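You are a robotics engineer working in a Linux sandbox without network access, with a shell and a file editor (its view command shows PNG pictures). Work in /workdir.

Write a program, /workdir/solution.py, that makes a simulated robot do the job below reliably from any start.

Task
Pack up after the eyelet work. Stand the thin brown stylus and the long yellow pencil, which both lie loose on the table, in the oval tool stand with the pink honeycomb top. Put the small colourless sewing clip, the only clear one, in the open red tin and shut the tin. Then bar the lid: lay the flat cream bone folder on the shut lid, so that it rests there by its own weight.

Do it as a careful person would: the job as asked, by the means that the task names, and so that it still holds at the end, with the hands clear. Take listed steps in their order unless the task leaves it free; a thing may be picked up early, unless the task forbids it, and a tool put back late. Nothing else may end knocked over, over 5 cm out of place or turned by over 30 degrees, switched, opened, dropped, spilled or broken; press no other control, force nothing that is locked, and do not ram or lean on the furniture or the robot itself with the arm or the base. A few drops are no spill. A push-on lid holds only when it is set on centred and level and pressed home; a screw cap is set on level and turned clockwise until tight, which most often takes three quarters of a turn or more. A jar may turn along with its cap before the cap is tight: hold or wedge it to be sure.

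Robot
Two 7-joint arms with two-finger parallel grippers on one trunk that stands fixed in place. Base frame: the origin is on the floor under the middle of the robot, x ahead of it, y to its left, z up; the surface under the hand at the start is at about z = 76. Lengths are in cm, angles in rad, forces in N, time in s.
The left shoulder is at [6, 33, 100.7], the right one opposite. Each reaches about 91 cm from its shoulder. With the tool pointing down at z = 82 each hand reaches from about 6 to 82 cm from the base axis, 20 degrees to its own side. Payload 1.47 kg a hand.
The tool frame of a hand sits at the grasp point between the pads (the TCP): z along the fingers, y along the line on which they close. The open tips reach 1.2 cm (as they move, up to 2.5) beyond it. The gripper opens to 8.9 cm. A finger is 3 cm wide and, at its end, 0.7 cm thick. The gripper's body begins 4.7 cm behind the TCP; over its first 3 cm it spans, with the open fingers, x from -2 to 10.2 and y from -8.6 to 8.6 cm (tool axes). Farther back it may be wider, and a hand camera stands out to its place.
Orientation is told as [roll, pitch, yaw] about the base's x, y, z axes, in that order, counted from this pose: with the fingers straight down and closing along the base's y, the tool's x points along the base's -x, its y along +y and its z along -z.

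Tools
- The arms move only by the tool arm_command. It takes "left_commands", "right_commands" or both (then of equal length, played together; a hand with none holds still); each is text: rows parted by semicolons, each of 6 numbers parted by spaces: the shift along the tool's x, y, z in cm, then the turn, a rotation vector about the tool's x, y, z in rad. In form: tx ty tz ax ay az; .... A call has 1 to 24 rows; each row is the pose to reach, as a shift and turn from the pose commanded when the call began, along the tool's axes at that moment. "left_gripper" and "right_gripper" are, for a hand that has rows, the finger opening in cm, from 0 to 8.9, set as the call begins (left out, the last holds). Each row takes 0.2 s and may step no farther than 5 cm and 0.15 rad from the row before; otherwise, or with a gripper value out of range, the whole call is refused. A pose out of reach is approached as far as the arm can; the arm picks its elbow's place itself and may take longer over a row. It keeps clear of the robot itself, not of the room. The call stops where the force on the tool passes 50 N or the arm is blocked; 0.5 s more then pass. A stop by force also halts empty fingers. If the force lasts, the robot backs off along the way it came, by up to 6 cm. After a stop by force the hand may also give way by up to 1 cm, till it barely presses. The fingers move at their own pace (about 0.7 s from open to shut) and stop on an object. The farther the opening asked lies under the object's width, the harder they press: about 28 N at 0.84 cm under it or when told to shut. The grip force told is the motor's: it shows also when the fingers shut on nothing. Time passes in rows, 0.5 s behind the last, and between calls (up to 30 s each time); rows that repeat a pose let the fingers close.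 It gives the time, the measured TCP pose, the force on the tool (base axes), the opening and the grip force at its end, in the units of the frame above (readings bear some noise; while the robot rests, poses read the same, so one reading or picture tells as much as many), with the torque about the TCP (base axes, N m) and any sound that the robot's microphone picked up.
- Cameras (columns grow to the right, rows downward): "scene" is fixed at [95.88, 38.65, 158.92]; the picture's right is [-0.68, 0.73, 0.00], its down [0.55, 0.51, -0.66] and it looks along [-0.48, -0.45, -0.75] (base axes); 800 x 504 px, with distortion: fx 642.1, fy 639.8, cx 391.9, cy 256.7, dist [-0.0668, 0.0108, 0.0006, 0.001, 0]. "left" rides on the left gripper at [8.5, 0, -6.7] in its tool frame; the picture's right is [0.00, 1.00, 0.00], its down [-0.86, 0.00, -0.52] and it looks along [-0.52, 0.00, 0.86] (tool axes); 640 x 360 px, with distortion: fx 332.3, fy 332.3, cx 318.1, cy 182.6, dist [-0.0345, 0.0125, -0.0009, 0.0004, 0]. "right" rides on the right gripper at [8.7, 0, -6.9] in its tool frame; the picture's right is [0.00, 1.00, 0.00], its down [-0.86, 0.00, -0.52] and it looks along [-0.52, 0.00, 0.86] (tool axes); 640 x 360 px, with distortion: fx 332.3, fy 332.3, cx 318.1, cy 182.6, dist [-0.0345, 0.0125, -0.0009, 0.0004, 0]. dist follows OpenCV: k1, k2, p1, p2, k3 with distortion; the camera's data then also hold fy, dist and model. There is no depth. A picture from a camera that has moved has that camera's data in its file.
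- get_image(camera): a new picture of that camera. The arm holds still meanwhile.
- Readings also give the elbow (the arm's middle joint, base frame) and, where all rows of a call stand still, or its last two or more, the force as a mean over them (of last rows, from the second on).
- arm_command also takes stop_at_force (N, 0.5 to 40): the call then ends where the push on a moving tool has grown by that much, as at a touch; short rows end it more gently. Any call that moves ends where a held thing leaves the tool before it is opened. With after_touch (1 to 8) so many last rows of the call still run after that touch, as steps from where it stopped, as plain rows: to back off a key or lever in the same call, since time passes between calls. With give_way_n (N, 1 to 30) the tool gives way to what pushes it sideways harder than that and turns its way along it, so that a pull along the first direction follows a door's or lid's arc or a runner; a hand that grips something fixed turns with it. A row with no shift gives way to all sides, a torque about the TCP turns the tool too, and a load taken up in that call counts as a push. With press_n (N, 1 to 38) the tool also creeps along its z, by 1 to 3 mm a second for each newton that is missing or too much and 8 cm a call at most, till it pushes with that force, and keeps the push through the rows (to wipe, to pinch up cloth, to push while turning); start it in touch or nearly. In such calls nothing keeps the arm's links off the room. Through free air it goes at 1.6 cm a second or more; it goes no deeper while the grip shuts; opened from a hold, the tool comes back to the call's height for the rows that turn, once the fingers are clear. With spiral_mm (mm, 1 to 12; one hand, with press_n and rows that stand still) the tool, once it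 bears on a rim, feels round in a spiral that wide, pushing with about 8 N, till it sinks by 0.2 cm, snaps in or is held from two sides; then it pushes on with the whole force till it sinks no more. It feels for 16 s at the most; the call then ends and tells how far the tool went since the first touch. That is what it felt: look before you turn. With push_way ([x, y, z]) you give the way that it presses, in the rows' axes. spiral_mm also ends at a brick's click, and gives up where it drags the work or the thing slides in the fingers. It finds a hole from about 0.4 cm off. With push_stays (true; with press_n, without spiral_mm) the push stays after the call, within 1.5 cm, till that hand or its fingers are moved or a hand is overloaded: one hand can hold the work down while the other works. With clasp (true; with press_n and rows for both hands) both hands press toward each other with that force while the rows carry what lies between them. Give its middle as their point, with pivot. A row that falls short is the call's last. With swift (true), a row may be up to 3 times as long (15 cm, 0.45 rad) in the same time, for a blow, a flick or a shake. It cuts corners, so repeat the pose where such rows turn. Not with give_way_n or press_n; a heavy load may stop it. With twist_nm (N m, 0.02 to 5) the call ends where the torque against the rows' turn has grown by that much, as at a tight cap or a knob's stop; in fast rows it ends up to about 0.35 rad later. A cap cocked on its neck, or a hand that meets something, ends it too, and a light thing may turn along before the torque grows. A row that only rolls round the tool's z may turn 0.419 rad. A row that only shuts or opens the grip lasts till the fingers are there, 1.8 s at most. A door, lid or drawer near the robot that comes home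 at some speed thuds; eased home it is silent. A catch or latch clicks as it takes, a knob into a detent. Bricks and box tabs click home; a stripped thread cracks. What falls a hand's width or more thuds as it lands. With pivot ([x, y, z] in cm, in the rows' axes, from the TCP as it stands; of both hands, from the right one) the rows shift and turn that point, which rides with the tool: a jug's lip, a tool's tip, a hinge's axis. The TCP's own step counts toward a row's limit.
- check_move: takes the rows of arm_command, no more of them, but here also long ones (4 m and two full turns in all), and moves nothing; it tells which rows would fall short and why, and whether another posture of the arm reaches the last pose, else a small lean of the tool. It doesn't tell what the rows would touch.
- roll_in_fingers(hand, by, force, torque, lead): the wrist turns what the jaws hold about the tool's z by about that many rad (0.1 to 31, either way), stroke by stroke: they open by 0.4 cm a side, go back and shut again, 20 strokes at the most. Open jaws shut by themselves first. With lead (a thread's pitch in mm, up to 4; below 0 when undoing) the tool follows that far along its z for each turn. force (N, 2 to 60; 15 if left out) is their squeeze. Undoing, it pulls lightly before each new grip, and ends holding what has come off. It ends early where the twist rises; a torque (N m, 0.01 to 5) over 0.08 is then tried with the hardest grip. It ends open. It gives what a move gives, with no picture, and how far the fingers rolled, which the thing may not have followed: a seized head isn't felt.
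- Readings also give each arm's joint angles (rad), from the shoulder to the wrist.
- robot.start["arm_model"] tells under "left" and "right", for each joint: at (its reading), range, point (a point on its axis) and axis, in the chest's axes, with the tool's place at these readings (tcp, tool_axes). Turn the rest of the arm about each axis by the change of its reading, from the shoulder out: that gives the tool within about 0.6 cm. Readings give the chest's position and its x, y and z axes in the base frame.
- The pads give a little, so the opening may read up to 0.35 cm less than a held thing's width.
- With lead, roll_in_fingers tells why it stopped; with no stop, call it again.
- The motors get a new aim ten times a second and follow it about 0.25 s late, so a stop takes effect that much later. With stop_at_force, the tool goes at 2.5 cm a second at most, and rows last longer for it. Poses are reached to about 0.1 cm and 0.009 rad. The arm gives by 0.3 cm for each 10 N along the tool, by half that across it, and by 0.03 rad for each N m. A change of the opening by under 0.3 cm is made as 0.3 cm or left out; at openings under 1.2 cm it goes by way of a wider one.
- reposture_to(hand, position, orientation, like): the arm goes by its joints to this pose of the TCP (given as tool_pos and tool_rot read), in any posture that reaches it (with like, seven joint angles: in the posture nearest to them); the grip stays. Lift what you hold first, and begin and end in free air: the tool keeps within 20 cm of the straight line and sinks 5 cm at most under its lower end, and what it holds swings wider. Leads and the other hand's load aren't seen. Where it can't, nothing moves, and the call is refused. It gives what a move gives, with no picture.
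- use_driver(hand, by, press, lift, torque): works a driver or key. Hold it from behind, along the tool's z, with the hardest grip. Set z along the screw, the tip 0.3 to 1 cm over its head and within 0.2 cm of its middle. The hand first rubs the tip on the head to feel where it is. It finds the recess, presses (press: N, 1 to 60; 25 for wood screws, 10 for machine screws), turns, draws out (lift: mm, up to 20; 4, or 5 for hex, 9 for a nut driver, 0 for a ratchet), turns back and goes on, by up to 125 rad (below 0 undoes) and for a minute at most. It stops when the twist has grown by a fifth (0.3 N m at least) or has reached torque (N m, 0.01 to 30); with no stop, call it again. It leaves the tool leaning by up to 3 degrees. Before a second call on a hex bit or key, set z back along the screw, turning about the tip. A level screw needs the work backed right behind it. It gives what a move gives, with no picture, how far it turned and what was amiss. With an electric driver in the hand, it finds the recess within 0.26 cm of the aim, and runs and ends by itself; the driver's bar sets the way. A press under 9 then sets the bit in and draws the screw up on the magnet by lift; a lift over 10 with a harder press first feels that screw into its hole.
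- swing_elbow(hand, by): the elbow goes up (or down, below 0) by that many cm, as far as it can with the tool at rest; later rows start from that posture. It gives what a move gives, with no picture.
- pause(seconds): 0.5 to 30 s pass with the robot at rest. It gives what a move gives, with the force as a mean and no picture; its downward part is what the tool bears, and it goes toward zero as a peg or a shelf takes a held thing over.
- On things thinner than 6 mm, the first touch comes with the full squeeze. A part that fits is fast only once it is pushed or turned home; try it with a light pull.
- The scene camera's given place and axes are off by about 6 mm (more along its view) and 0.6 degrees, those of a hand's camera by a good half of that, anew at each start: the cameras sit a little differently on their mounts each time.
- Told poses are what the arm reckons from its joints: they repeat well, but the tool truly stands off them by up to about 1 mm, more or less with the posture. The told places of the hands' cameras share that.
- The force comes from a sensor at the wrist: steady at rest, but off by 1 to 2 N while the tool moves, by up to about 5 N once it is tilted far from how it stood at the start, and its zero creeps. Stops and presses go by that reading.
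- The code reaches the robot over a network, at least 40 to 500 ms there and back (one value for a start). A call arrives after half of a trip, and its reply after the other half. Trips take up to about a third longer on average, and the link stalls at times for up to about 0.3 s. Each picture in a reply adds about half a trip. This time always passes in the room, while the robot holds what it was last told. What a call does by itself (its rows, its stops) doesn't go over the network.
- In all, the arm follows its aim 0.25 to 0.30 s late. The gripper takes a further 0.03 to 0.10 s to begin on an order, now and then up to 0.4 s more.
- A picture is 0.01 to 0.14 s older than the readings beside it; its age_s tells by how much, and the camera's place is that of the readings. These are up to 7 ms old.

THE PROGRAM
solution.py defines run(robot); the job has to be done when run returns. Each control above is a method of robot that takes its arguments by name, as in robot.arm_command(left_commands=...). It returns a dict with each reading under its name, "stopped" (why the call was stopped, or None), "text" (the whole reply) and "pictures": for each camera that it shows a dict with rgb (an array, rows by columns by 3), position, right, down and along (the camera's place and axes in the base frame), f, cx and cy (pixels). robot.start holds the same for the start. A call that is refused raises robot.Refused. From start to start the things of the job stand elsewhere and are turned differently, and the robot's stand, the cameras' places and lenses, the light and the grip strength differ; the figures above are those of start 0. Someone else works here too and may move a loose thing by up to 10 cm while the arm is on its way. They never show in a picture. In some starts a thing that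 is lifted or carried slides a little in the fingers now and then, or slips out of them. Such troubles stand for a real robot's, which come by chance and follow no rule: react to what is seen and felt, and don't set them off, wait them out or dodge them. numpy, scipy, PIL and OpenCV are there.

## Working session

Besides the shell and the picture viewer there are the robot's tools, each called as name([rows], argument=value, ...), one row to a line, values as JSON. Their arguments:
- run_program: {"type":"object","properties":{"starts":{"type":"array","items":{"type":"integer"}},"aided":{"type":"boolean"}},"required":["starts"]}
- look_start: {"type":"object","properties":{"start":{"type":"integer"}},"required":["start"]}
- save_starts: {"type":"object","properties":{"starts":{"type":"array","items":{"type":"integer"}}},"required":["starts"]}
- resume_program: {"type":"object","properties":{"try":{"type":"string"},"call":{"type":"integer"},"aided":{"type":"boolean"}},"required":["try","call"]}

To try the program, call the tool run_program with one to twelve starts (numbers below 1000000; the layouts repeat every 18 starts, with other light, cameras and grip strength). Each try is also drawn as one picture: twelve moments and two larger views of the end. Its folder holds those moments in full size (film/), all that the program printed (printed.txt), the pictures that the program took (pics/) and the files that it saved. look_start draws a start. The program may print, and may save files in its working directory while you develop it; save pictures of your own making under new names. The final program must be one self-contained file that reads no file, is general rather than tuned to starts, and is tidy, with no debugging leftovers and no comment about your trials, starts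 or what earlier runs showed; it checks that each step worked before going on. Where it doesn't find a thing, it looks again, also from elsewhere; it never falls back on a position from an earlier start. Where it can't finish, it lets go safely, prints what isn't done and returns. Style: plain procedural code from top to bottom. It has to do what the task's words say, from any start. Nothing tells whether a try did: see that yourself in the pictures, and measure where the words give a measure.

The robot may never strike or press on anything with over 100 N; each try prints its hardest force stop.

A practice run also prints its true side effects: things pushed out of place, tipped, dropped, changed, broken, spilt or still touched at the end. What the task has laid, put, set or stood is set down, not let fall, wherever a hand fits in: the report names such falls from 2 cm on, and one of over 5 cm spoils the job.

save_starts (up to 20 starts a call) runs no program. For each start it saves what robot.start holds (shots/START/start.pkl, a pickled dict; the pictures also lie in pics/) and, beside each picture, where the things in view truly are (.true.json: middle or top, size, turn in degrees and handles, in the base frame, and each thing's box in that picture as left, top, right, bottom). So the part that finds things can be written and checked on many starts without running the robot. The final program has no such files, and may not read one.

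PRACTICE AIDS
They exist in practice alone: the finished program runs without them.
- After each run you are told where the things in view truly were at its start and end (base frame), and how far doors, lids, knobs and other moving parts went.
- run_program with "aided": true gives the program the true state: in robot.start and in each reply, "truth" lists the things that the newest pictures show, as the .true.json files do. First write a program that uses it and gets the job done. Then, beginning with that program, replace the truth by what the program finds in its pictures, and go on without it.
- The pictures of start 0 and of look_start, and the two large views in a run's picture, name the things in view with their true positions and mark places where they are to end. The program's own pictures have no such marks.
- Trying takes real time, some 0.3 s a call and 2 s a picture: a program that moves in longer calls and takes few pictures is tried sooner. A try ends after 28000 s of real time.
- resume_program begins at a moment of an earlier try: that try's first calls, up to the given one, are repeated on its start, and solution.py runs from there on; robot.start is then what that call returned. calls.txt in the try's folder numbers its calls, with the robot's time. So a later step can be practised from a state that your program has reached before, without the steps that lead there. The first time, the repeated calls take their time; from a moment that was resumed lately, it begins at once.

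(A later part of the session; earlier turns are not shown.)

```bash
cd /workdir && cat src/d_steps.py
```

```text
# ---------------------------------------------------------------- the stylus and the pencil
# A rod is laid so that the hand can take it at a slant, with its point ahead of the fingers.
# Half a turn of the wrist then sets it upright, with the point in the camera's view.

def laying_place(hand, name):
    """A place on roomy bare table, between the rod and the stand, at which the hand can take the rod at a slant."""
    rod, stand = job.places[name], job.places["stand"]
    spots = np.moveaxis(np.indices(job.bare.shape), 0, -1) * CELL + AREA[0]
    room = ndimage.distance_transform_edt(job.bare & (top_at(spots, 0.5, clutter=False, but=[name]) <= TABLE), CELL)
    points, options = hand_points(2.4), []
    for spot in stand[:2] + np.stack(grid(24, 24, 2), -1).reshape(-1, 2):
        place = np.append(spot, bearing(hand, spot) - 0.93 * SIDE[hand])
        free = room[cells(on_thing(place, np.linspace(-7.5, 7.5, 11), 0, 0))].min()
        if free > 1.5:
            pose = slant_pose(hand, name, place)
            options.append((3 * strain(hand, pose) + 3 * max(lack(pose, points, 1.2, but=[name]) - 0.05, 0)
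                            + 0.2 * (distance(place, stand) + distance(place, rod)) - 2 * min(free, 6.5), tuple(place)))
    if not options:
        raise Trouble(f"there is no room to lay the {name}")
    return np.array(min(options)[1])


def slant_pose(hand, name, place):
    return pinch_pose(hand, place, (RODS[name]["length"] / 2 - RODS[name]["grip"], 0, SLANT), TABLE)


def lay_rod(name, place):
    hand, grip, _ = plan(name, (0, -1.5, 1.5, -3, 3), TABLE, [place], TABLE)
    pinch(hand, name, pinch_pose(hand, job.places[name], grip, TABLE))
    pose = pinch_pose(hand, place, grip, TABLE)
    travel(hand, pose + UP * 2)
    if lower(hand, pose, 0.7, 3) > 1.5:
        raise Trouble(f"something is in the way of the {name}")
    let_go(hand, place)


def rod_line(pose, tip, held):
    tip, held = in_base(pose, [tip, held])
    return tip, unit(tip - held)


def gauge_rod(hand, name, tip, held, turn, spot):
    """Touches the table with the upright rod and looks at it. Gives the line of sight to the end of its body and that
    end's height, both for the hand's pose at the touch."""
    pose = pose_with(np.append(spot[:2], TABLE), tip, turn)
    travel(hand, pose + UP * 2.5)
    if abs(lower(hand, pose, 2.5, 1.5)) > 2.3:
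        raise Trouble(f"the {name} has shifted too far in the fingers")
    pose, pic = pose_of(hand), picture(hand)
    point, way = rod_line(pose, tip, held)
    pixel = held_rod_end(pic, name, np.append(point[:2], TABLE), way)
    if pixel is None:
        raise Trouble(f"the held {name} doesn't show as it should")
    return pose, pic, pixel


def rod_tip(name, held, pose, pic, pixel, sag=0.0):
    """The rod's point in the tool's axes, from its gauging; sag is how much lower the camera is than thought.

    Unless the picture clearly shows otherwise, the rod is held on the line on which it was taken.
    """
    rod = RODS[name]
    end = at_height(dict(pic, position=pic["position"] - [0, 0, sag]), pixel, TABLE + rod["cone"])
    end = in_tool(pose, end + unit(pic["along"] * [1, 1, 0]) * rod["width"] / 2) * [1, 0, 1]
    on_line = held + job.load.line * (job.load.line @ (end - held))
    end = on_line if np.linalg.norm(end - on_line) < 0.3 else end
    return end + rod["cone"] * unit(end - held)


def upright(tip, held, turn, lean=0.0):
    """The hand's spin and lean with which the held rod is upright, but for this lean of its top."""
    fingers = optimize.fsolve(lambda q: rod_line(np.r_[0, 0, 0, turn[0], q], tip, held)[1][:2] + lean, turn[1:])
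    return np.r_[turn[0], fingers]


def raise_rod(hand, name, tip, held, turn, spot):
    """Gauges the held rod, and tilts the hand until the rod is upright. Gives the hand's spin and lean, and the gauging."""
    for _ in range(3):
        gauging = gauge_rod(hand, name, tip, held, turn, spot)
        tip = rod_tip(name, held, *gauging)
        job.load.points = np.linspace(tip, tip + (held - tip) * RODS[name]["length"] / RODS[name]["grip"], 12)
        better = upright(tip, held, turn)
        if np.linalg.norm(better - turn) < 0.1:
            return turn, gauging
        if abs(np.linalg.norm(better[1:]) - SLANT) > 0.35:
            break
        turn = better
    raise Trouble(f"the {name} has turned too far in the fingers")


def free_hole(turn):
    """The hole that is farthest from a rod that stands already or, for the first rod, from the hand."""
    holes = on_thing(job.places["stand"], *np.transpose(HOLES), STAND_TOP)
    apart = [sum(distance(hole, end) for ends in job.standing.values() for end in ends) or hole[:2] @ turn[1:] for hole in holes]
    return HOLES[np.argmax(apart)]


def insert_rod(hand, name, held, turn, gauging):
    """Lowers the rod through a hole to the stand's floor. False if it has to be gauged anew first.

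    It arrives leaning a little into a corner of the hole, so that it has no way to fall when let go.
    """
    hole, tip, play = free_hole(turn), rod_tip(name, held, *gauging), RODS[name]["play"]
    ahead = np.append(unit(turn[1:]), 0)
    corner = max((np.append(heading(job.places["stand"][2] + k * np.pi / 4), 0) for k in (1, 3, 5, 7)), key=ahead.dot)
    travel(hand, pose_with(on_thing(job.places["stand"], *hole, STAND_TOP + 1), tip, turn))
    for nudge in (0, -0.3, 0.3, -0.6, 0.6):
        pose, pic = pose_of(hand), picture(hand)
        pixel = held_rod_end(pic, name, *rod_line(pose, tip, held))
        if pixel is None or abs(pixel[1] - gauging[2][1]) > 2.5:
            return False
        stand, sag, fit = fit_lattice(pic, job.places["stand"])
        if fit < 0.65:
            raise Trouble("the stand isn't where it was")
        stand = fit_lattice(dict(pic, position=pic["position"] - [0, 0, sag]), stand)[0]
        tip = rod_tip(name, held, *gauging, 0.6 * sag)
        leaning = upright(tip, held, turn, 0.55 * play * corner[:2] / (STAND_TOP - STAND_FLOOR))
        above = pose_with(on_thing(stand, *hole, STAND_TOP + 0.6) + nudge * ahead, tip, leaning)
        seat = pose_with(on_thing(stand, *hole, STAND_FLOOR) + nudge * ahead + 0.45 * play * corner, tip, leaning)
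        move(hand, above, step=1.0)
        move(hand, seat + (seat - above) / 3, guard=2.5, step=0.25)
        if pose_of(hand)[2] - seat[2] < 0.9:
            job.standing[name] = on_thing(stand, *hole, np.array([STAND_TOP, STAND_FLOOR + RODS[name]["length"]]))
            return True
        move(hand, above + UP * 0.4, step=1.0)
    raise Trouble(f"the {name} didn't go into the stand")


def stand_rod(name):
    others = [place[1] for thing, place in job.places.items() if thing == "open tin"]
    hand = "left" if others and "stand" in job.places and others[0] < job.places["stand"][1] else "right"
    find("stand", hand)
    rod, _ = find(name, hand)
    job.standing.pop(name, None)
    spot = laying_place(hand, name)
    if distance(rod, spot) > 3 or abs(wrap(rod[2] - spot[2])) > 0.2:
        lay_rod(name, spot)
        rod, _ = find(name, hand)
        if distance(rod, spot) > 4 or abs(wrap(rod[2] - spot[2])) > 0.25:
            raise Trouble(f"the {name} isn't where it was laid")
    pinch(hand, name, slant_pose(hand, name, rod))

    length, width, grip = (RODS[name][key] for key in ("length", "width", "grip"))
    tip, held = in_tool(job.load.pose, on_thing(rod, [length / 2, length / 2 - grip], 0, TABLE + width / 2)) * [1, 0, 1]
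    job.load.line, turn = unit(tip - held), job.load.pose[3:] + [np.pi * SIDE[hand], 0, 0]
    for _ in range(4):
        turn, gauging = raise_rod(hand, name, tip, held, turn, rod)
        tip = rod_tip(name, held, *gauging)
        if insert_rod(hand, name, held, turn, gauging):
            let_go(hand)
            move(hand, pose_of(hand) + np.r_[-6 * unit(turn[1:]), 2, 0, 0, 0], step=1.5)
            return
    raise Trouble(f"the {name} keeps shifting in the fingers")


def rod_stands(name):
    if "stand" not in job.places:
        return False
    stand, pics = job.places["stand"], []
    hand = job.busy or nearer_hand(stand)
    for pose in side_views(hand, np.append(stand[:2], STAND_TOP + 4), stand[2] + np.radians([60, 120, 240, 300]), 28):
        travel(hand, raised(pose, hand_points(OPEN), 2.5), OPEN)
        pics.append(picture(hand))
        exact, _, fit = fit_lattice(pics[-1], stand)
        stand = exact if fit > 0.55 else stand
        if len(pics) > 1:
            ends, score = standing_rod(pics, name, stand)
            if score > 0.45:
                job.standing[name] = ends
                job.places.pop(name, None)
                return True
    return False


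# ---------------------------------------------------------------- the clip

def spot_in(tin, spot):
    return np.append(on_thing(tin, spot[0], spot[1], 0)[:2], tin[2] + spot[2])


def follow(hand, name, turn):
    """Carries the load up to the tin, and gives the tin's place as the hand sees it past its fingers."""
    last = job.places[name]
    pose = pose_with(np.append(last[:2], TIN_RIM), CAMERA + 19 * PAST_FINGERS, turn)
    travel(hand, raised(pose, np.vstack([hand_points(2), job.load.points]), 1.5))
    pic = picture(hand)
    place, fit = fit_rim(pic, last) if name == "open tin" else (None, 0)
    if fit < 0.27:
        place = recognise(pic, name, last, 11)
    if place is None:
        raise Trouble("the tin isn't where it was")
    note_place(name, place)
    return place


def room_at_tin(points):
    """How near these points come to the open tin, to the space over it and to the back of its lid."""
    (a, b), height = in_thing(job.places["open tin"], points), points[:, 2] - TIN_RIM
    c, s = heading(LID_OPEN)
    behind = np.maximum(a - HINGE, 0) * s + np.maximum(height, 0) * c
    return np.max([np.abs(b) - 3.3, -HINGE - a, height - 7 * ramp(a, 1.5, HINGE), behind - 0.2], 0).min()


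def way_to_clip():
    """The hand, opening and pose with which the fingers get astride the clip at a slant, and the way back from there."""
    clip, options = job.places["clip"], []
    for hand, turn, tilt, short in product(SIDE, np.arange(0, 2 * np.pi, np.pi / 12), (0.6, 0.8, 1.0), (0, 0.8)):
        opening = np.abs(heading(turn)) @ [1.0, 2.7] + 1.0
        pose, points = pinch_pose(hand, clip, (-short * np.cos(turn), turn, tilt), TABLE), hand_points(opening)
        back = np.r_[-5 * heading(pose[3]), 0, 0, 0, 0]
        room = min(room_at_tin(in_base(pose + share * back, points)) for share in (0, 0.3, 0.6, 1))
        if room > -0.2 and max(lack(pose + share * back, points, 0.8, clutter=False, but=["clip", "open tin"]) for share in (0, 1)) < 0.1:
            cost = (2 * (strain(hand, pose) + strain(hand, pose + back)) + lack(pose + back, points, 1, but=["clip"])
                    + 8 * (not job.bare[cells(clip + back[:3])]) + abs(np.sin(2 * turn)) + tilt + short
                    - 2 * min(room, 1.8) - 5 * min(room, 0.4))
            options.append((cost, hand, opening, pose, back))
    if not options:
        raise Trouble("there is no room to get at the clip")
    return min(options, key=lambda option: option[0])[1:]


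def draw_out_clip():
    """Where there is no room to take the clip from above, the fingers slide in at a slant and draw it out."""
    hand, opening, pose, back = way_to_clip()
    travel(hand, pose + back + UP * 2, opening)
    pose[2] += lower(hand, pose + back, 0.7, 2) + 0.15
    move(hand, pose + back, pose, guard=3, step=0.5)
    set_opening(hand, 0)
    move(hand, pose + back, step=0.5)
    set_opening(hand, opening)
    job.places["clip"] += back[:3]


def put_clip():
    tin, pic = find("open tin")
    spot, astray = free_spot(pic, tin), "clip" in job.set_down and clip_at_tin(pic, tin)
    floor, drop = TIN_RIM - 0.2 if astray else TABLE, TIN_RIM + 0.1
    for _ in range(3):
        job.places["clip"] = spot_in(tin, astray[0]) if astray else find("clip", job.busy)[0]
        hand, grip, target = plan("clip", [0], floor, [spot_in(tin, spot + [0, 0, turn]) for turn in (0, np.pi)], drop)
        pose = pinch_pose(hand, job.places["clip"], grip, floor)
        if astray or lack(pose, hand_points(1 + GAP), 0.6, clutter=False, but=["clip"]) < 0.1:
            break
        draw_out_clip()
    else:
        raise Trouble("there is no room to take the clip")
    spot[2] = target[2] - tin[2]
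    pinch(hand, "clip", pose)
    tin = follow(hand, "open tin", pinch_pose(hand, target, grip, drop)[3:])
    pose = pinch_pose(hand, spot_in(tin, spot), grip, drop)
    travel(hand, pose + UP * 2)
    if lower(hand, pose, 0, 2) > 0.5:
        raise Trouble("something is in the way over the tin")
    let_go(hand, gap=0.6)


def clip_in_tin():
    """Whether the clip lies low in the tin: by its look, or because fingers that shut at the rim's height have missed it."""
    if "clip" not in job.set_down:
        return False
    tin, pic = find("open tin", job.busy)
    seen = clip_at_tin(pic, tin)
    if not seen:
        return False
    job.places.pop("clip", None)
    spot, clear = seen
    return clear or (tin_edge(*spot[:2]) < -0.4 and any(distance(pose, spot_in(tin, spot)) < 1 for pose in job.missed))


# ---------------------------------------------------------------- the lid

def lid_pose(hand, tin, angle, tilt, back=0.0):
    """The pose in which the shut fingers bear on the lid's back at this angle."""
    along = HINGE - 6.0 * np.cos(angle) + 0.7 * np.sin(angle) + 0.75 * min(1, angle / 0.8) + back
    height = TIN_RIM + 0.1 + 6.0 * np.sin(angle) + 0.7 * np.cos(angle)
    turn = np.pi / 2 * np.sign(wrap(bearing(hand, tin) - tin[2]))
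    return pinch_pose(hand, tin, (along, turn, tilt), height)


def shut_tin():
    name = "shut tin" if "shut tin" in job.places else "open tin"
    before = job.places[name]
    tin, _ = find(name)
    tin[2] += np.pi * (name == "shut tin" and abs(wrap(tin[2] - before[2])) > np.pi / 2)
    hand = nearer_hand(tin)
    tilt = min((0, 0.15, 0.3, 0.45), key=lambda t: strain(hand, lid_pose(hand, tin, 0, t)))
    if name == "open tin":
        travel(hand, lid_pose(hand, tin, LID_OPEN, tilt, 2) + UP * 4, 0)
        arc = [lid_pose(hand, tin, angle, tilt) for angle in np.linspace(LID_OPEN, 0.2, 12)]
        if move(hand, lid_pose(hand, tin, LID_OPEN, tilt, 2), *arc, guard=6, step=0.5):
            raise Trouble("the lid met something")
        job.places["shut tin"] = job.places.pop("open tin")
    else:
        travel(hand, lid_pose(hand, tin, 0.4, tilt), 0)
    home = lid_pose(hand, tin, 0, tilt) - UP * 0.65
    slack = 0.12 if name == "open tin" else 0.3      # if a second press goes no farther, the lid bears on what lies in the tin
    move(hand, home - UP * 0.8, guard=12, step=0.2)
    job.lid_home = "click" in job.now["text"] or abs(pose_of(hand)[2] - home[2]) < slack


def tin_is_shut():
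    name = "shut tin" if "shut tin" in job.places else "open tin"
    last = job.places[name]
    pic = look(nearer_hand(last), last, LOOKS[name][5])
    for name in ("open tin", "shut tin"):
        place = recognise(pic, name, last, 11)
        if place is not None:
            place[2] += np.pi * (name == "shut tin" and abs(wrap(place[2] - last[2])) > np.pi / 2)
            job.places.pop("open tin", None), job.places.pop("shut tin", None)
            note_place(name, place)
            return name == "shut tin" and job.lid_home
    return False


# ---------------------------------------------------------------- the folder

def litter(pic, points):
    """How much these points of the table look lighter than the table, as paper does."""
    return ramp(sample(pic["light"], project(pic, points * [1, 1, 0] + [0, 0, TABLE + 0.3])), 0.3, 0.5)


def poor_footing(pic, pose):
    """How bad it is for the fingertips to come down here: on litter, or on anything but bare table."""
    x, y = grid(1.9, 0.4, 0.1)
    y = y + (BOXES["folder"][0][2] + GAP) / 2 + 0.8
    points = in_base(pose, [np.stack([x, side * y, np.full_like(x, FINGER_END)], -1) for side in (-1, 1)])
    low = ramp(points[..., 2] - points[..., 2].min(), 1.0, 0.3)
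    return 25 * np.mean(litter(pic, points) * low) + 4 * (job.room[cells(points[low == 1])].min() < 0)


def way_out(pic, folder):
    """The way along its length (1 or -1) that takes the folder off papers under one end; 0 for no need or no room."""
    a, b = grid(0.5, 1.0, 0.1)
    behind, ahead = (litter(pic, on_thing(folder, end + a, b, 0)).mean() for end in (-8.3, 8.3))
    way = round(behind - ahead)
    return way * (top_at(on_thing(folder, way * np.arange(12), 0, 0), 2, clutter=False, but=["folder"]).max() <= TABLE)


def lay_folder():
    tin = job.places["shut tin"]
    folder, pic = find("folder")
    way = way_out(pic, folder)
    alongs = way * np.array([3.5, 4]) if way else np.arange(-4, 4.1, 0.5)
    targets = [np.append(tin[:2], tin[2] + turn) for turn in np.arange(0, 2 * np.pi, np.pi / 4)]
    floor = TIN_TOP if tin_edge(*in_thing(tin, folder)) < 0 else TABLE + 0.2
    hand, grip, target = plan("folder", alongs, floor, targets, TIN_TOP, lambda pose: poor_footing(pic, pose))
    pinch(hand, "folder", pinch_pose(hand, folder, grip, floor), 4 * way * heading(folder[2]))
    target[:2] = follow(hand, "shut tin", pinch_pose(hand, target, grip, TIN_TOP)[3:])[:2]
    pose = pinch_pose(hand, target, grip, TIN_TOP)
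    travel(hand, pose + UP * 2)
    if lower(hand, pose, 0.6, 3) > 1.5:
        raise Trouble("something is in the way over the lid")
    let_go(hand, target)


def folder_on_lid():
    last = job.places["shut tin"]
    pic = look(job.busy or nearer_hand(last), last, 26)
    tin = recognise(pic, "shut tin", last, 11)
    if tin is None:
        tin, pic = find("shut tin")
    note_place("shut tin", tin)
    folder = recognise(pic, "folder", tin, 4, TIN_TOP + 0.4)
    return job.set_down.get("folder") and folder is not None and distance(folder, tin) < 1.5


# ---------------------------------------------------------------- the job

def begin(robot):
    job.robot, job.now = robot, dict(robot.start)
    job.places, job.standing, job.set_down, job.missed = {}, {}, {}, []
    job.load, job.busy, job.lid_home = None, None, False
    job.shots, job.failed = {hand: [] for hand in SIDE}, {hand: [] for hand in SIDE}
    job.offset, job.table_colour = {}, {}
    job.bare = np.zeros(np.round((AREA[1] - AREA[0]) / CELL).astype(int), bool)
    for hand in SIDE:
        raw = robot.start["pictures"][hand]
        job.table_colour[hand] = np.median(log_colours(raw["rgb"]).reshape(-1, 3), 0)
        take_in(hand, raw)


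def tried(action, *names):
    """What the action gives; after a trouble, whatever is held is set down and None is given."""
    try:
        return action(*names)
    except Trouble as trouble:
        print(f"Trouble: {trouble}")
        put_back()


def carry_out(action, check, *names):
    """Repeats the action until the check shows that it worked."""
    for _ in range(TRIES):
        tried(action, *names)
        if tried(check, *names):
            return True
    return False


def run(robot):
    begin(robot)
    tried(park, "right")
    tried(survey)
    steps = [("stand the stylus in the stand", stand_rod, rod_stands, "stylus"),
             ("stand the pencil in the stand", stand_rod, rod_stands, "pencil"),
             ("put the clip in the tin", put_clip, clip_in_tin),
             ("shut the tin", shut_tin, tin_is_shut),
             ("lay the folder on the lid", lay_folder, folder_on_lid)]
    while steps and carry_out(*steps[0][1:]):
        print(f"Done: {steps.pop(0)[0]}")
    if job.busy:
        tried(park, job.busy)
    for step in steps:
        print(f"Not done: {step[0]}")
```

```bash
cd /workdir && cat src/b_vision.py
```

```text
# ---------------------------------------------------------------- geometry

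def heading(angle):
    return np.array([np.cos(angle), np.sin(angle)])


def unit(vector):
    return vector / np.linalg.norm(vector)


def wrap(angle):
    return (angle + np.pi) % (2 * np.pi) - np.pi


def on_thing(place, along, across, z):
    """Points given in a thing's own axes, in the base frame."""
    along, across, z = np.broadcast_arrays(along, across, z)
    c, s = heading(place[2])
    return np.stack([place[0] + along * c - across * s, place[1] + along * s + across * c, z], -1)


def distance(a, b):
    return np.hypot(*(a[:2] - b[:2]))


def in_thing(place, xy):
    d = np.asarray(xy)[..., :2] - place[:2]
    return d @ heading(place[2]), d @ heading(place[2] + np.pi / 2)


def outline(along, across, length, width, corner):
    """Signed distance from a rounded rectangle, negative inside."""
    u, v = np.abs(along) - length / 2 + corner, np.abs(across) - width / 2 + corner
    return np.hypot(np.maximum(u, 0), np.maximum(v, 0)) + np.minimum(np.maximum(u, v), 0) - corner


def grid(half_along, half_across, step):
    n, m = round(half_along / step), round(half_across / step)
    return np.meshgrid(np.arange(-n, n + 1) * step, np.arange(-m, m + 1) * step, indexing="ij")


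def ramp(value, low, high):
    return np.clip((value - low) / (high - low), 0, 1)


def improve(score, start, steps):
    """Climbs from start to the nearest top of score."""
    start = np.array(start, float)
    simplex = np.vstack([start, start + np.diag(steps)])
    best = optimize.minimize(lambda q: -score(q), start, method="Nelder-Mead",
                             options={"initial_simplex": simplex, "xatol": 2e-3, "fatol": 1e-4, "maxfev": 400})
    return best.x, -best.fun


# ---------------------------------------------------------------- pictures

def project(pic, points):
    """Pixels of points in the base frame; what lies far outside the view lands far outside the picture."""
    d = np.asarray(points, float) - pic["position"]
    depth = np.maximum(d @ pic["along"], 0.1)
    x, y = np.clip(d @ pic["right"] / depth, -2, 2), np.clip(d @ pic["down"] / depth, -2, 2)
    k1, k2, p1, p2, k3 = pic["dist"]
    r = x * x + y * y
    gain = 1 + r * (k1 + r * (k2 + r * k3))
    return np.stack([pic["cx"] + pic["f"] * (x * gain + 2 * p1 * x * y + p2 * (r + 2 * x * x)),
                     pic["cy"] + pic["fy"] * (y * gain + p1 * (r + 2 * y * y) + 2 * p2 * x * y)], -1)


def at_height(pic, pixel, z):
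    """The point at height z that a pixel shows."""
    matrix = np.array([[pic["f"], 0, pic["cx"]], [0, pic["fy"], pic["cy"]], [0, 0, 1]])
    x, y = cv2.undistortPoints(np.array([[pixel]], float), matrix, np.array(pic["dist"], float)).ravel()
    ray = x * pic["right"] + y * pic["down"] + pic["along"]
    return pic["position"] + ray * (z - pic["position"][2]) / ray[2]


def sample(image, pixels):
    return ndimage.map_coordinates(image, [pixels[..., 1], pixels[..., 0]], output=np.float32, order=1)


def log_colours(rgb):
    return np.log(cv2.GaussianBlur(rgb.astype(np.float32), (0, 0), 0.6) + 4)


def prepare(raw, table_colour, offset, tcp, axes, opening):
    """A hand's picture with its camera put right, its colours told against the table's, and its fingers masked."""
    pic = dict(raw, position=raw["position"] + axes @ offset)
    r, g, b = np.moveaxis(log_colours(raw["rgb"]) - table_colour, -1, 0)
    pic.update(light=g, blue=b, red=r - g, yellow=g - b)
    seen = np.ones(g.shape, np.uint8)
    end = np.interp(opening, [3, 5, OPEN], [FINGER_END, 2.3, 1.25]) + 0.2
    for side in (-1, 1):
        corners = [(x, side * (opening / 2 + y), z) for x in (-1.7, 1.7)
                   for y, z in ((-0.1, end), (1.0, end), (-0.1, end - 5.5), (3.0, end - 5.5))]
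        cv2.fillConvexPoly(seen, cv2.convexHull(project(pic, tcp + np.array(corners) @ axes.T).astype(np.int32)), 0)
    pic["seen"] = seen.astype(np.float32)
    return pic


def without_tin(pic, tin):
    """The picture with the open tin and its lid left out."""
    seen = pic["seen"].copy()
    for along, height in (([-4, -4, 4, 4], [0, 1, 0, 1]), ([3.2, 4.1, 6.1, 7.2], [1, 1, 8, 7.8])):
        corners = on_thing(tin, along, [[-3.55], [3.55]], TABLE + np.array(height)).reshape(-1, 3)
        cv2.fillConvexPoly(seen, cv2.convexHull(project(pic, corners).astype(np.int32)), 0)
    return dict(pic, seen=seen)


def camera_offset(shots):
    """How far a hand's camera sits off its told place, from the outline of the open fingers.

    The fingers are dark and stay put, so the brightest of several pictures shows them best.
    """
    raw, tcp, axes, opening = shots[-1]
    bright = np.max([log_colours(shot[0]["rgb"]).mean(2) for shot in shots], 0)
    t = np.linspace(0, 1, 10)[:, None]
    lines = [(np.array(a) + t * np.subtract(b, a) + [0, opening / 2, 0]) * [1, side, 1] for side in (-1, 1) for a, b in FINGER_EDGES]
    points = tcp + np.array(lines) @ axes.T
    way = np.diff(project(raw, points[:, [0, -1]]), axis=1)
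    out = way[..., ::-1] * [1, -1] / np.linalg.norm(way, axis=-1, keepdims=True) * np.repeat([1, -1], len(FINGER_EDGES))[:, None, None]

    def contrast(offset, reach):
        pixels = project(raw, points - axes @ offset)
        return np.tanh((sample(bright, pixels + reach * out) - sample(bright, pixels - reach * out)) / 0.7).mean()

    offset = max(np.stack(np.meshgrid(*[np.arange(-0.9, 1, 0.3)] * 3), -1).reshape(-1, 3), key=lambda o: contrast(o, 6))
    for reach in (6, 3, 1):
        offset, _ = improve(lambda o: contrast(o, reach), offset, [0.03 * reach] * 3)
    return offset


def top_view(pic, z, step, around=None, radius=None):
    """The picture laid out on the level plane at height z: rows run along x, columns along y."""
    low, high = AREA if around is None else (around[:2] - radius, around[:2] + radius)
    x, y = np.meshgrid(np.arange(low[0], high[0], step), np.arange(low[1], high[1], step), indexing="ij")
    pixels = project(pic, np.stack([x, y, np.full_like(x, z)], -1))
    view = {key: sample(pic[key], pixels) for key in ("light", "red", "yellow", "seen")}
    view.update(low=low, step=step, seen=view["seen"] > 0.99)
    return view


def in_view(view, values, points):
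    return sample(values, (points[..., 1::-1] - view["low"][::-1]) / view["step"])


def disc(view, width):
    size = int(width / view["step"]) // 2 * 2 + 1
    return cv2.getStructuringElement(cv2.MORPH_ELLIPSE, (size, size))


def narrow(view, values, width):
    """By how much the values stand out as something narrower than width."""
    values = cv2.GaussianBlur(values, (0, 0), 0.6)
    return values - cv2.morphologyEx(np.where(view["seen"], values, np.float32(9)), cv2.MORPH_OPEN, disc(view, width))


def bare_table(pic):
    """The cells of the map that the picture shows as bare table."""
    view = top_view(pic, TABLE, CELL / 2)
    light, red, yellow = (cv2.GaussianBlur(view[key], (0, 0), 0.8) for key in ("light", "red", "yellow"))
    even = ndimage.maximum_filter(light, 5) - ndimage.minimum_filter(light, 5) < 0.16
    plain = even & view["seen"] & (np.abs(light) < 0.45) & (np.abs(red) < 0.12) & (np.abs(yellow) < 0.16)
    return ndimage.binary_opening(ndimage.binary_closing(plain), iterations=3)[::2, ::2]


# ---------------------------------------------------------------- what the things look like
# Each look is a list of (clue, zone, weight): the mean of a clue (0 to 1) over a zone in the thing's axes.

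def rod_zones(clue, name):
    body, width = RODS[name]["length"] - RODS[name]["cone"], RODS[name]["width"]
    return [(clue, lambda a, b: outline(a, b, body, width, 0.1) < -0.05, 1),
            (clue, lambda a, b: np.abs(outline(a, b, body, width, 0.1) - 0.55) < 0.25, -1)]


def pencil_look(v):
    return rod_zones(ramp(narrow(v, v["yellow"], 1.8), 0.1, 0.5) * ramp(v["yellow"], 0.35, 0.6), "pencil")


def stylus_look(v):
    brown = ramp(narrow(v, v["red"] + v["yellow"], 1.5), 0.06, 0.24) * ramp(v["light"], 0.15, -0.1)
    return rod_zones(brown * ramp(v["red"], 0.6, 0.45) * ramp(v["yellow"], 0.4, 0.25) * ramp(v["yellow"], -0.08, 0.02), "stylus")


def clip_edge(along, across):
    return outline(along, across, 2.7, 1.0, 0.1)


def clip_look(v):
    """On its side the clip shows as an open V, so gaps in it are filled."""
    pale = ramp(narrow(v, v["light"], 2.2), 0.1, 0.35)
    clear = pale * ramp(np.abs(v["red"] + 0.09), 0.2, 0.11) * ramp(np.abs(v["yellow"] + 0.03), 0.16, 0.09)
    clear = cv2.morphologyEx(clear, cv2.MORPH_CLOSE, disc(v, 0.8))
    uneven = cv2.morphologyEx(cv2.GaussianBlur(v["light"], (0, 0), 0.1 / v["step"]), cv2.MORPH_GRADIENT, disc(v, 0.6))
    return [(clear, lambda a, b: clip_edge(a, b) < 0, 0.6),
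            (clear, lambda a, b: clip_edge(a, b) < -0.25, 0.4),
            (pale, lambda a, b: np.abs(clip_edge(a, b) - 0.55) < 0.3, -1.5),
            (ramp(uneven, 0.06, 0.16), lambda a, b: np.abs(clip_edge(a, b) - 1.2) < 0.4, -0.7)]


def folder_edge(along, across):
    """Signed distance from the folder's outline; its pointed end lies towards +along."""
    half = 0.9 * np.sqrt(np.clip(1 - (np.maximum(along - 4.6, 0) / 2.75) ** 2, 0, 1))
    return np.maximum(outline(along, across, 14.5, 1.8, 0.6), np.abs(across) - half)


def folder_look(v):
    bright = ramp(v["light"], 0.25, 0.55)
    cream = bright * ramp(v["yellow"], -0.08, -0.02) * ramp(v["yellow"], 0.3, 0.22) * ramp(v["red"], 0.1, 0.02)
    return [(cream, lambda a, b: folder_edge(a, b) < -0.05, 1),
            (bright, lambda a, b: np.abs(folder_edge(a, b) - 0.35) < 0.25, -1)]


def tin_edge(along, across):
    """Signed distance from the tin's rim; its hinge lies towards +along."""
    return outline(along, across, 7.25, 6.35, 0.8)


def open_tin_look(v):
    pale = ramp(v["light"], -0.15, 0.45) * ramp(v["red"], 0.25, 0.05)
    red = ramp(v["red"], 0.4, 0.7)
    return [(pale, lambda a, b: tin_edge(a, b) < -0.3, 0.7),
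            (pale, lambda a, b: np.abs(tin_edge(a, b) - 0.6) < 0.35, -0.7),
            (red, lambda a, b: (np.abs(a - 4.4) < 0.5) & (np.abs(b) < 2.3), 0.6),
            (red, lambda a, b: tin_edge(a, b) < -0.3, -1),
            (red, lambda a, b: (np.abs(tin_edge(a, b) - 1.0) < 0.4) & (a < 2), -0.6)]


def shut_tin_look(v):
    red = ramp(v["red"], 0.25, 0.45)
    return [(red, lambda a, b: np.abs(tin_edge(a, b) + 0.15) < 0.22, 1),
            (red, lambda a, b: np.abs(tin_edge(a, b) + 0.9) < 0.3, -0.7),
            (red, lambda a, b: np.abs(tin_edge(a, b) - 0.6) < 0.3, -0.7)]


def stand_edge(along, across):
    return outline(along, across, 10.3, 5.3, 2.65)


def stand_look(v):
    rosy = ramp(v["red"], 0.08, 0.2)
    pink = rosy * ramp(v["light"], -0.1, 0.2)
    return [(pink, lambda a, b: np.abs(stand_edge(a, b) + 0.33) < 0.25, 1),
            (ramp(v["light"], 0.2, -0.3) * rosy, lambda a, b: stand_edge(a, b) < -0.8, 0.5),
            (pink, lambda a, b: stand_edge(a, b) < -0.8, -0.5),
            (rosy, lambda a, b: np.abs(stand_edge(a, b) - 0.6) < 0.3, -0.7)]


# name: look, height of what is seen, half size, angles to try, least score in a close look, distance for that
LOOKS = {"stylus": (stylus_look, TABLE + 0.3, 6.5, np.arange(0, 180, 3), 0.55, 22),
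         "pencil": (pencil_look, TABLE + 0.35, 7.7, np.arange(0, 180, 3), 0.55, 23),
         "clip": (clip_look, TABLE + 0.55, 3.0, np.arange(0, 180, 12), 0.58, 20),
         "folder": (folder_look, TABLE + 0.5, 8.0, np.arange(0, 360, 5), 0.55, 27),
         "open tin": (open_tin_look, TABLE + 0.6, 6.2, np.arange(0, 360, 8), 0.8, 24),
         "shut tin": (shut_tin_look, TIN_TOP, 5.8, np.arange(0, 180, 6), 0.4, 24),
         "stand": (stand_look, STAND_TOP, 6.3, np.arange(0, 180, 6), 0.7, 24)}


def match(pic, name, around, radius, z=None):
    """The place within radius of around at which the picture looks most like the thing, and the score of that."""
    look, height, half, angles = LOOKS[name][:4]
    z = height if z is None else z
    view = top_view(pic, z, 0.15 if BOXES[name][0][2] < 1.5 else 0.25, around, radius + half)
    parts = [(np.float32(clue * view["seen"]), zone, weight) for clue, zone, weight in look(view)]
    x, y = grid(half, half, view["step"])
    rim = len(x) // 2
    best, place = -9, None
    for yaw in np.radians(angles):
        a, b = in_thing(np.array([0, 0, yaw]), np.stack([x, y], -1))
        total = sum(cv2.filter2D(clue, -1, np.float32(zone(a, b) * weight / zone(a, b).sum())) for clue, zone, weight in parts)
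        _, top, _, (column, row) = cv2.minMaxLoc(total[rim:-rim, rim:-rim])
        if top > best:
            best, place = top, np.append(view["low"] + (np.array([row, column]) + rim) * view["step"], yaw)

    view = top_view(pic, z, 0.06, place, half + 2.5)
    a, b = grid(half, half, 0.09)
    parts = [(cv2.GaussianBlur(np.float32(clue * view["seen"]), (0, 0), 1), a[zone(a, b)], b[zone(a, b)], weight)
             for clue, zone, weight in look(view)]
    return improve(lambda q: sum(weight * in_view(view, clue, on_thing(q, a, b, 0)).mean() for clue, a, b, weight in parts),
                   place, [0.15, 0.15, 0.04])


def rod_point(pic, name, body):
    """From the place of a rod's body: the rod's middle with the yaw towards its point, or None if the ends look alike."""
    length, cone = RODS[name]["length"], RODS[name]["cone"]
    along, across = np.meshgrid((length - cone) / 2 + np.linspace(0.45, cone - 0.1, 14), [-0.7, 0.7, -0.1, 0, 0.1])
    marks = []
    for side in (1, -1):
        pixels = project(pic, on_thing(body, side * along, across, LOOKS[name][1]))
        beside, middle = np.split(sample(pic["light"], pixels), [2])
        stands_out = np.maximum(middle.max(0) - beside.max(0), beside.min(0) - middle.min(0))
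        marks.append(np.mean(np.clip(stands_out, 0, 0.4) * sample(pic["seen"], pixels).min(0)))
    yaw = body[2] + np.pi * (marks[1] > marks[0])
    return np.append(body[:2] + heading(yaw) * cone / 2, wrap(yaw)) if abs(marks[0] - marks[1]) > 0.08 else None


def lattice(along, across):
    """Brightness of the stand's top: a solid rim round a lattice of overlapping rings."""
    u, v = (along - HOLES[0][0] + 0.9) % 1.8 - 0.9, (across - HOLES[0][1] + 0.9) % 1.8 - 0.9
    rib = np.min([np.abs(np.hypot(u - i, v - j) - 1.275) for i, j in ((1.8, 0), (-1.8, 0), (0, 1.8), (0, -1.8))], 0)
    return np.maximum(ramp(rib, 0.15, 0.01), ramp(stand_edge(along, across), -0.72, -0.58))


def fit_lattice(pic, place):
    """The stand's exact place near the given one, by how much the picture shows its top too high, and the fit's score."""
    a, b = grid(5.2, 2.7, 0.07)
    keep = (stand_edge(a, b) < -0.3) & (sample(pic["seen"], project(pic, on_thing(place, a, b, STAND_TOP))) > 0.99)
    if keep.sum() < 2500:
        return place, 0.0, 0.0
    a, b = a[keep], b[keep]
    model = lattice(a, b) - lattice(a, b).mean()
    model /= np.linalg.norm(model)
    image = np.exp(pic["light"])
    sight = (np.append(place[:2], STAND_TOP) - pic["position"]) / (STAND_TOP - pic["position"][2])

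    def score(q):
        values = sample(image, project(pic, on_thing(q, a, b, STAND_TOP) + sight * q[3]))
        return values @ model / (np.linalg.norm(values - values.mean()) + 1e-6)

    shifts = np.stack(grid(0.9, 0.9, 0.15), -1).reshape(-1, 2)
    best, fit = improve(score, max((np.r_[place[:2] + d, place[2], 0] for d in shifts), key=score), [0.08, 0.08, 0.02, 0.15])
    return best[:3], best[3], fit


def fit_rim(pic, place):
    """The open tin's exact place, from the thin bright line of its rim."""
    view = top_view(pic, TIN_RIM, 0.04, place, 6.5)
    line = cv2.GaussianBlur(np.float32(ramp(narrow(view, view["light"], 0.45), 0.03, 0.4) * view["seen"]), (0, 0), 1.5)
    a, b = grid(4, 3.5, 0.04)
    keep = (np.abs(tin_edge(a, b)) < 0.03) & (a < 3.2)

    def score(q):
        return in_view(view, line, on_thing(q, a[keep], b[keep], 0)).mean()

    shifts = np.stack(grid(0.6, 0.6, 0.1), -1).reshape(-1, 2)
    return improve(score, max((place + [dx, dy, turn] for dx, dy in shifts for turn in (-0.06, 0, 0.06)), key=score), [0.05, 0.05, 0.02])


def recognise(pic, name, around, radius, z=None):
    """The thing's exact place, or None if the picture doesn't show it within radius of around."""
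    place, score = match(pic, name, around, radius, z)
    if score < LOOKS[name][4]:
        return None
    if name in RODS:
        return rod_point(pic, name, place)
    if name == "stand":
        place, _, fit = max((fit_lattice(pic, place + [0, 0, turn]) for turn in (0, np.pi)), key=lambda f: f[2])
        return place if fit > 0.55 else None
    if name == "open tin":
        exact, fit = fit_rim(pic, place)
        return exact if fit > 0.25 else place
    return place


def held_rod_end(pic, name, tip, way):
    """The pixel at which the body of a held rod ends, sought along the line on which the rod is thought to lie."""
    points = tip + (np.arange(-2.6, 1.8, 0.02)[:, None] - RODS[name]["cone"]) * way
    profile = np.mean([sample(pic["blue"], project(pic, points + across * pic["right"])) for across in (-0.08, 0, 0.08)], 0)
    steps = ndimage.correlate1d(profile, np.r_[np.full(15, -1 / 15), 0, np.full(15, 1 / 15)], mode="nearest")
    first = np.argmax(steps > max(0.12, 0.35 * steps.max()))
    end = first + np.argmax(steps[first:first + 20])
    return project(pic, points[end]) if steps[end] > 0.12 else None


def standing_rod(pics, name, stand):
    """The foot and the top of the line out of the stand on which two of the pictures show the rod, and the score of that."""
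    a, b = grid(4.5, 2.0, 0.4)
    feet = on_thing(stand, a, b, STAND_TOP)[stand_edge(a, b) < -0.6]
    x, y = grid(0.55, 0.55, 0.025)
    ways = np.stack([x, y, np.ones_like(x)], -1).reshape(-1, 3)
    ways = (ways * RODS[name]["length"] / np.linalg.norm(ways, axis=1, keepdims=True)) - ways * (STAND_TOP - STAND_FLOOR)
    clues = [cv2.GaussianBlur(np.float32(LOOKS[name][0](dict(pic, step=0.085, seen=pic["seen"] > 0))[0][0]), (0, 0), 1) for pic in pics]

    def scores(foot):
        points = foot + np.linspace(0.35, 0.92, 8)[:, None, None] * ways
        return np.sort([sample(clue, project(pic, points)).mean(0) for pic, clue in zip(pics, clues)], 0)[-2]

    table = np.array([scores(foot) for foot in feet])
    foot, way = np.unravel_index(table.argmax(), table.shape)
    return np.array([feet[foot], feet[foot] + ways[way]]), table.max()


def tin_floor(pic, tin):
    """The tin and its surroundings laid out in its own axes: these axes, the colours, and the distance from the eyelets."""
    a, b = grid(6.4, 6.0, 0.08)
    pixels = project(pic, on_thing(tin, a, b, TABLE + 0.4))
    view = {key: sample(pic[key], pixels) for key in ("light", "red", "yellow")}
    view.update(step=0.08, seen=(tin_edge(a, b) < -0.2) & (a < 3.2))
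    copper = ramp(narrow(view, view["red"] + view["yellow"], 1.3), 0.08, 0.3) * view["seen"]
    eyelet = np.hypot(*grid(0.48, 0.48, 0.08)) < 0.45
    blobs = cv2.GaussianBlur(cv2.filter2D(copper, -1, eyelet / eyelet.sum()), (0, 0), 1)
    middles = (blobs == ndimage.maximum_filter(blobs, 9)) & (blobs > 0.22)
    return a, b, view, ndimage.distance_transform_edt(~middles, 0.08) - 0.4


def clip_shapes():
    """For each yaw to try, the signed distance from the outline of a clip that lies so."""
    points = np.stack(grid(2.0, 2.0, 0.08), -1)
    return [(yaw, clip_edge(*in_thing(np.array([0, 0, yaw]), points))) for yaw in np.arange(0, np.pi, np.pi / 24)]


def free_spot(pic, tin):
    """The place in the tin's own axes at which the clip has the most room; the lid minds it least far from the hinge."""
    a, b, _, from_eyelets = tin_floor(pic, tin)
    room = np.minimum(from_eyelets, -0.1 - tin_edge(a, b))
    best = []
    for yaw, shape in clip_shapes():
        least = cv2.GaussianBlur(cv2.erode(room, np.uint8(shape < 0)), (0, 0), 1) - 0.06 * a
        best.append((least.max(), a.flat[least.argmax()], b.flat[least.argmax()], yaw))
    return np.array(max(best)[1:])


def clip_at_tin(pic, tin):
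    """Where in the tin's own axes the clip lies, in it or on its rim, and whether it is clear of the rim and the eyelets;
    or None. The clip is darker and bluer than the tin's floor, and paler than the table."""
    a, b, view, from_eyelets = tin_floor(pic, tin)
    inside, outside = view["seen"], (tin_edge(a, b) > 0.3) & (a < 3.3)
    light, yellow = view["light"], cv2.GaussianBlur(view["yellow"], (0, 0), 1.5)
    marks = (inside * (narrow(view, -light, 1.7) + 3 * np.maximum(np.median(yellow[inside]) - yellow, 0))
             + outside * np.maximum(light - np.median(light[outside]) - 0.15, 0))
    marks = marks - np.maximum(ndimage.grey_opening(marks, (45, 1)), ndimage.grey_opening(marks, (1, 45)))
    marks = ramp(marks, 0.05, 0.18) * (from_eyelets > 0.15)
    best = []
    for yaw, shape in clip_shapes():
        body, round_it = shape < 0, np.abs(shape - 0.3) < 0.2
        score = cv2.filter2D(marks, -1, body / body.sum() - round_it / round_it.sum()) * (tin_edge(a, b) < 1.5)
        best.append((score.max(), a.flat[score.argmax()], b.flat[score.argmax()], yaw))
    score, *spot = max(best)
    if score < 0.3 or tin_edge(*spot[:2]) > 0.45:
        return None
    covered = clip_edge(*in_thing(np.array(spot), np.stack([a, b], -1))) < 0
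    return np.array(spot), from_eyelets[covered].min() > -0.15 and tin_edge(a, b)[covered].max() < 0.1
```

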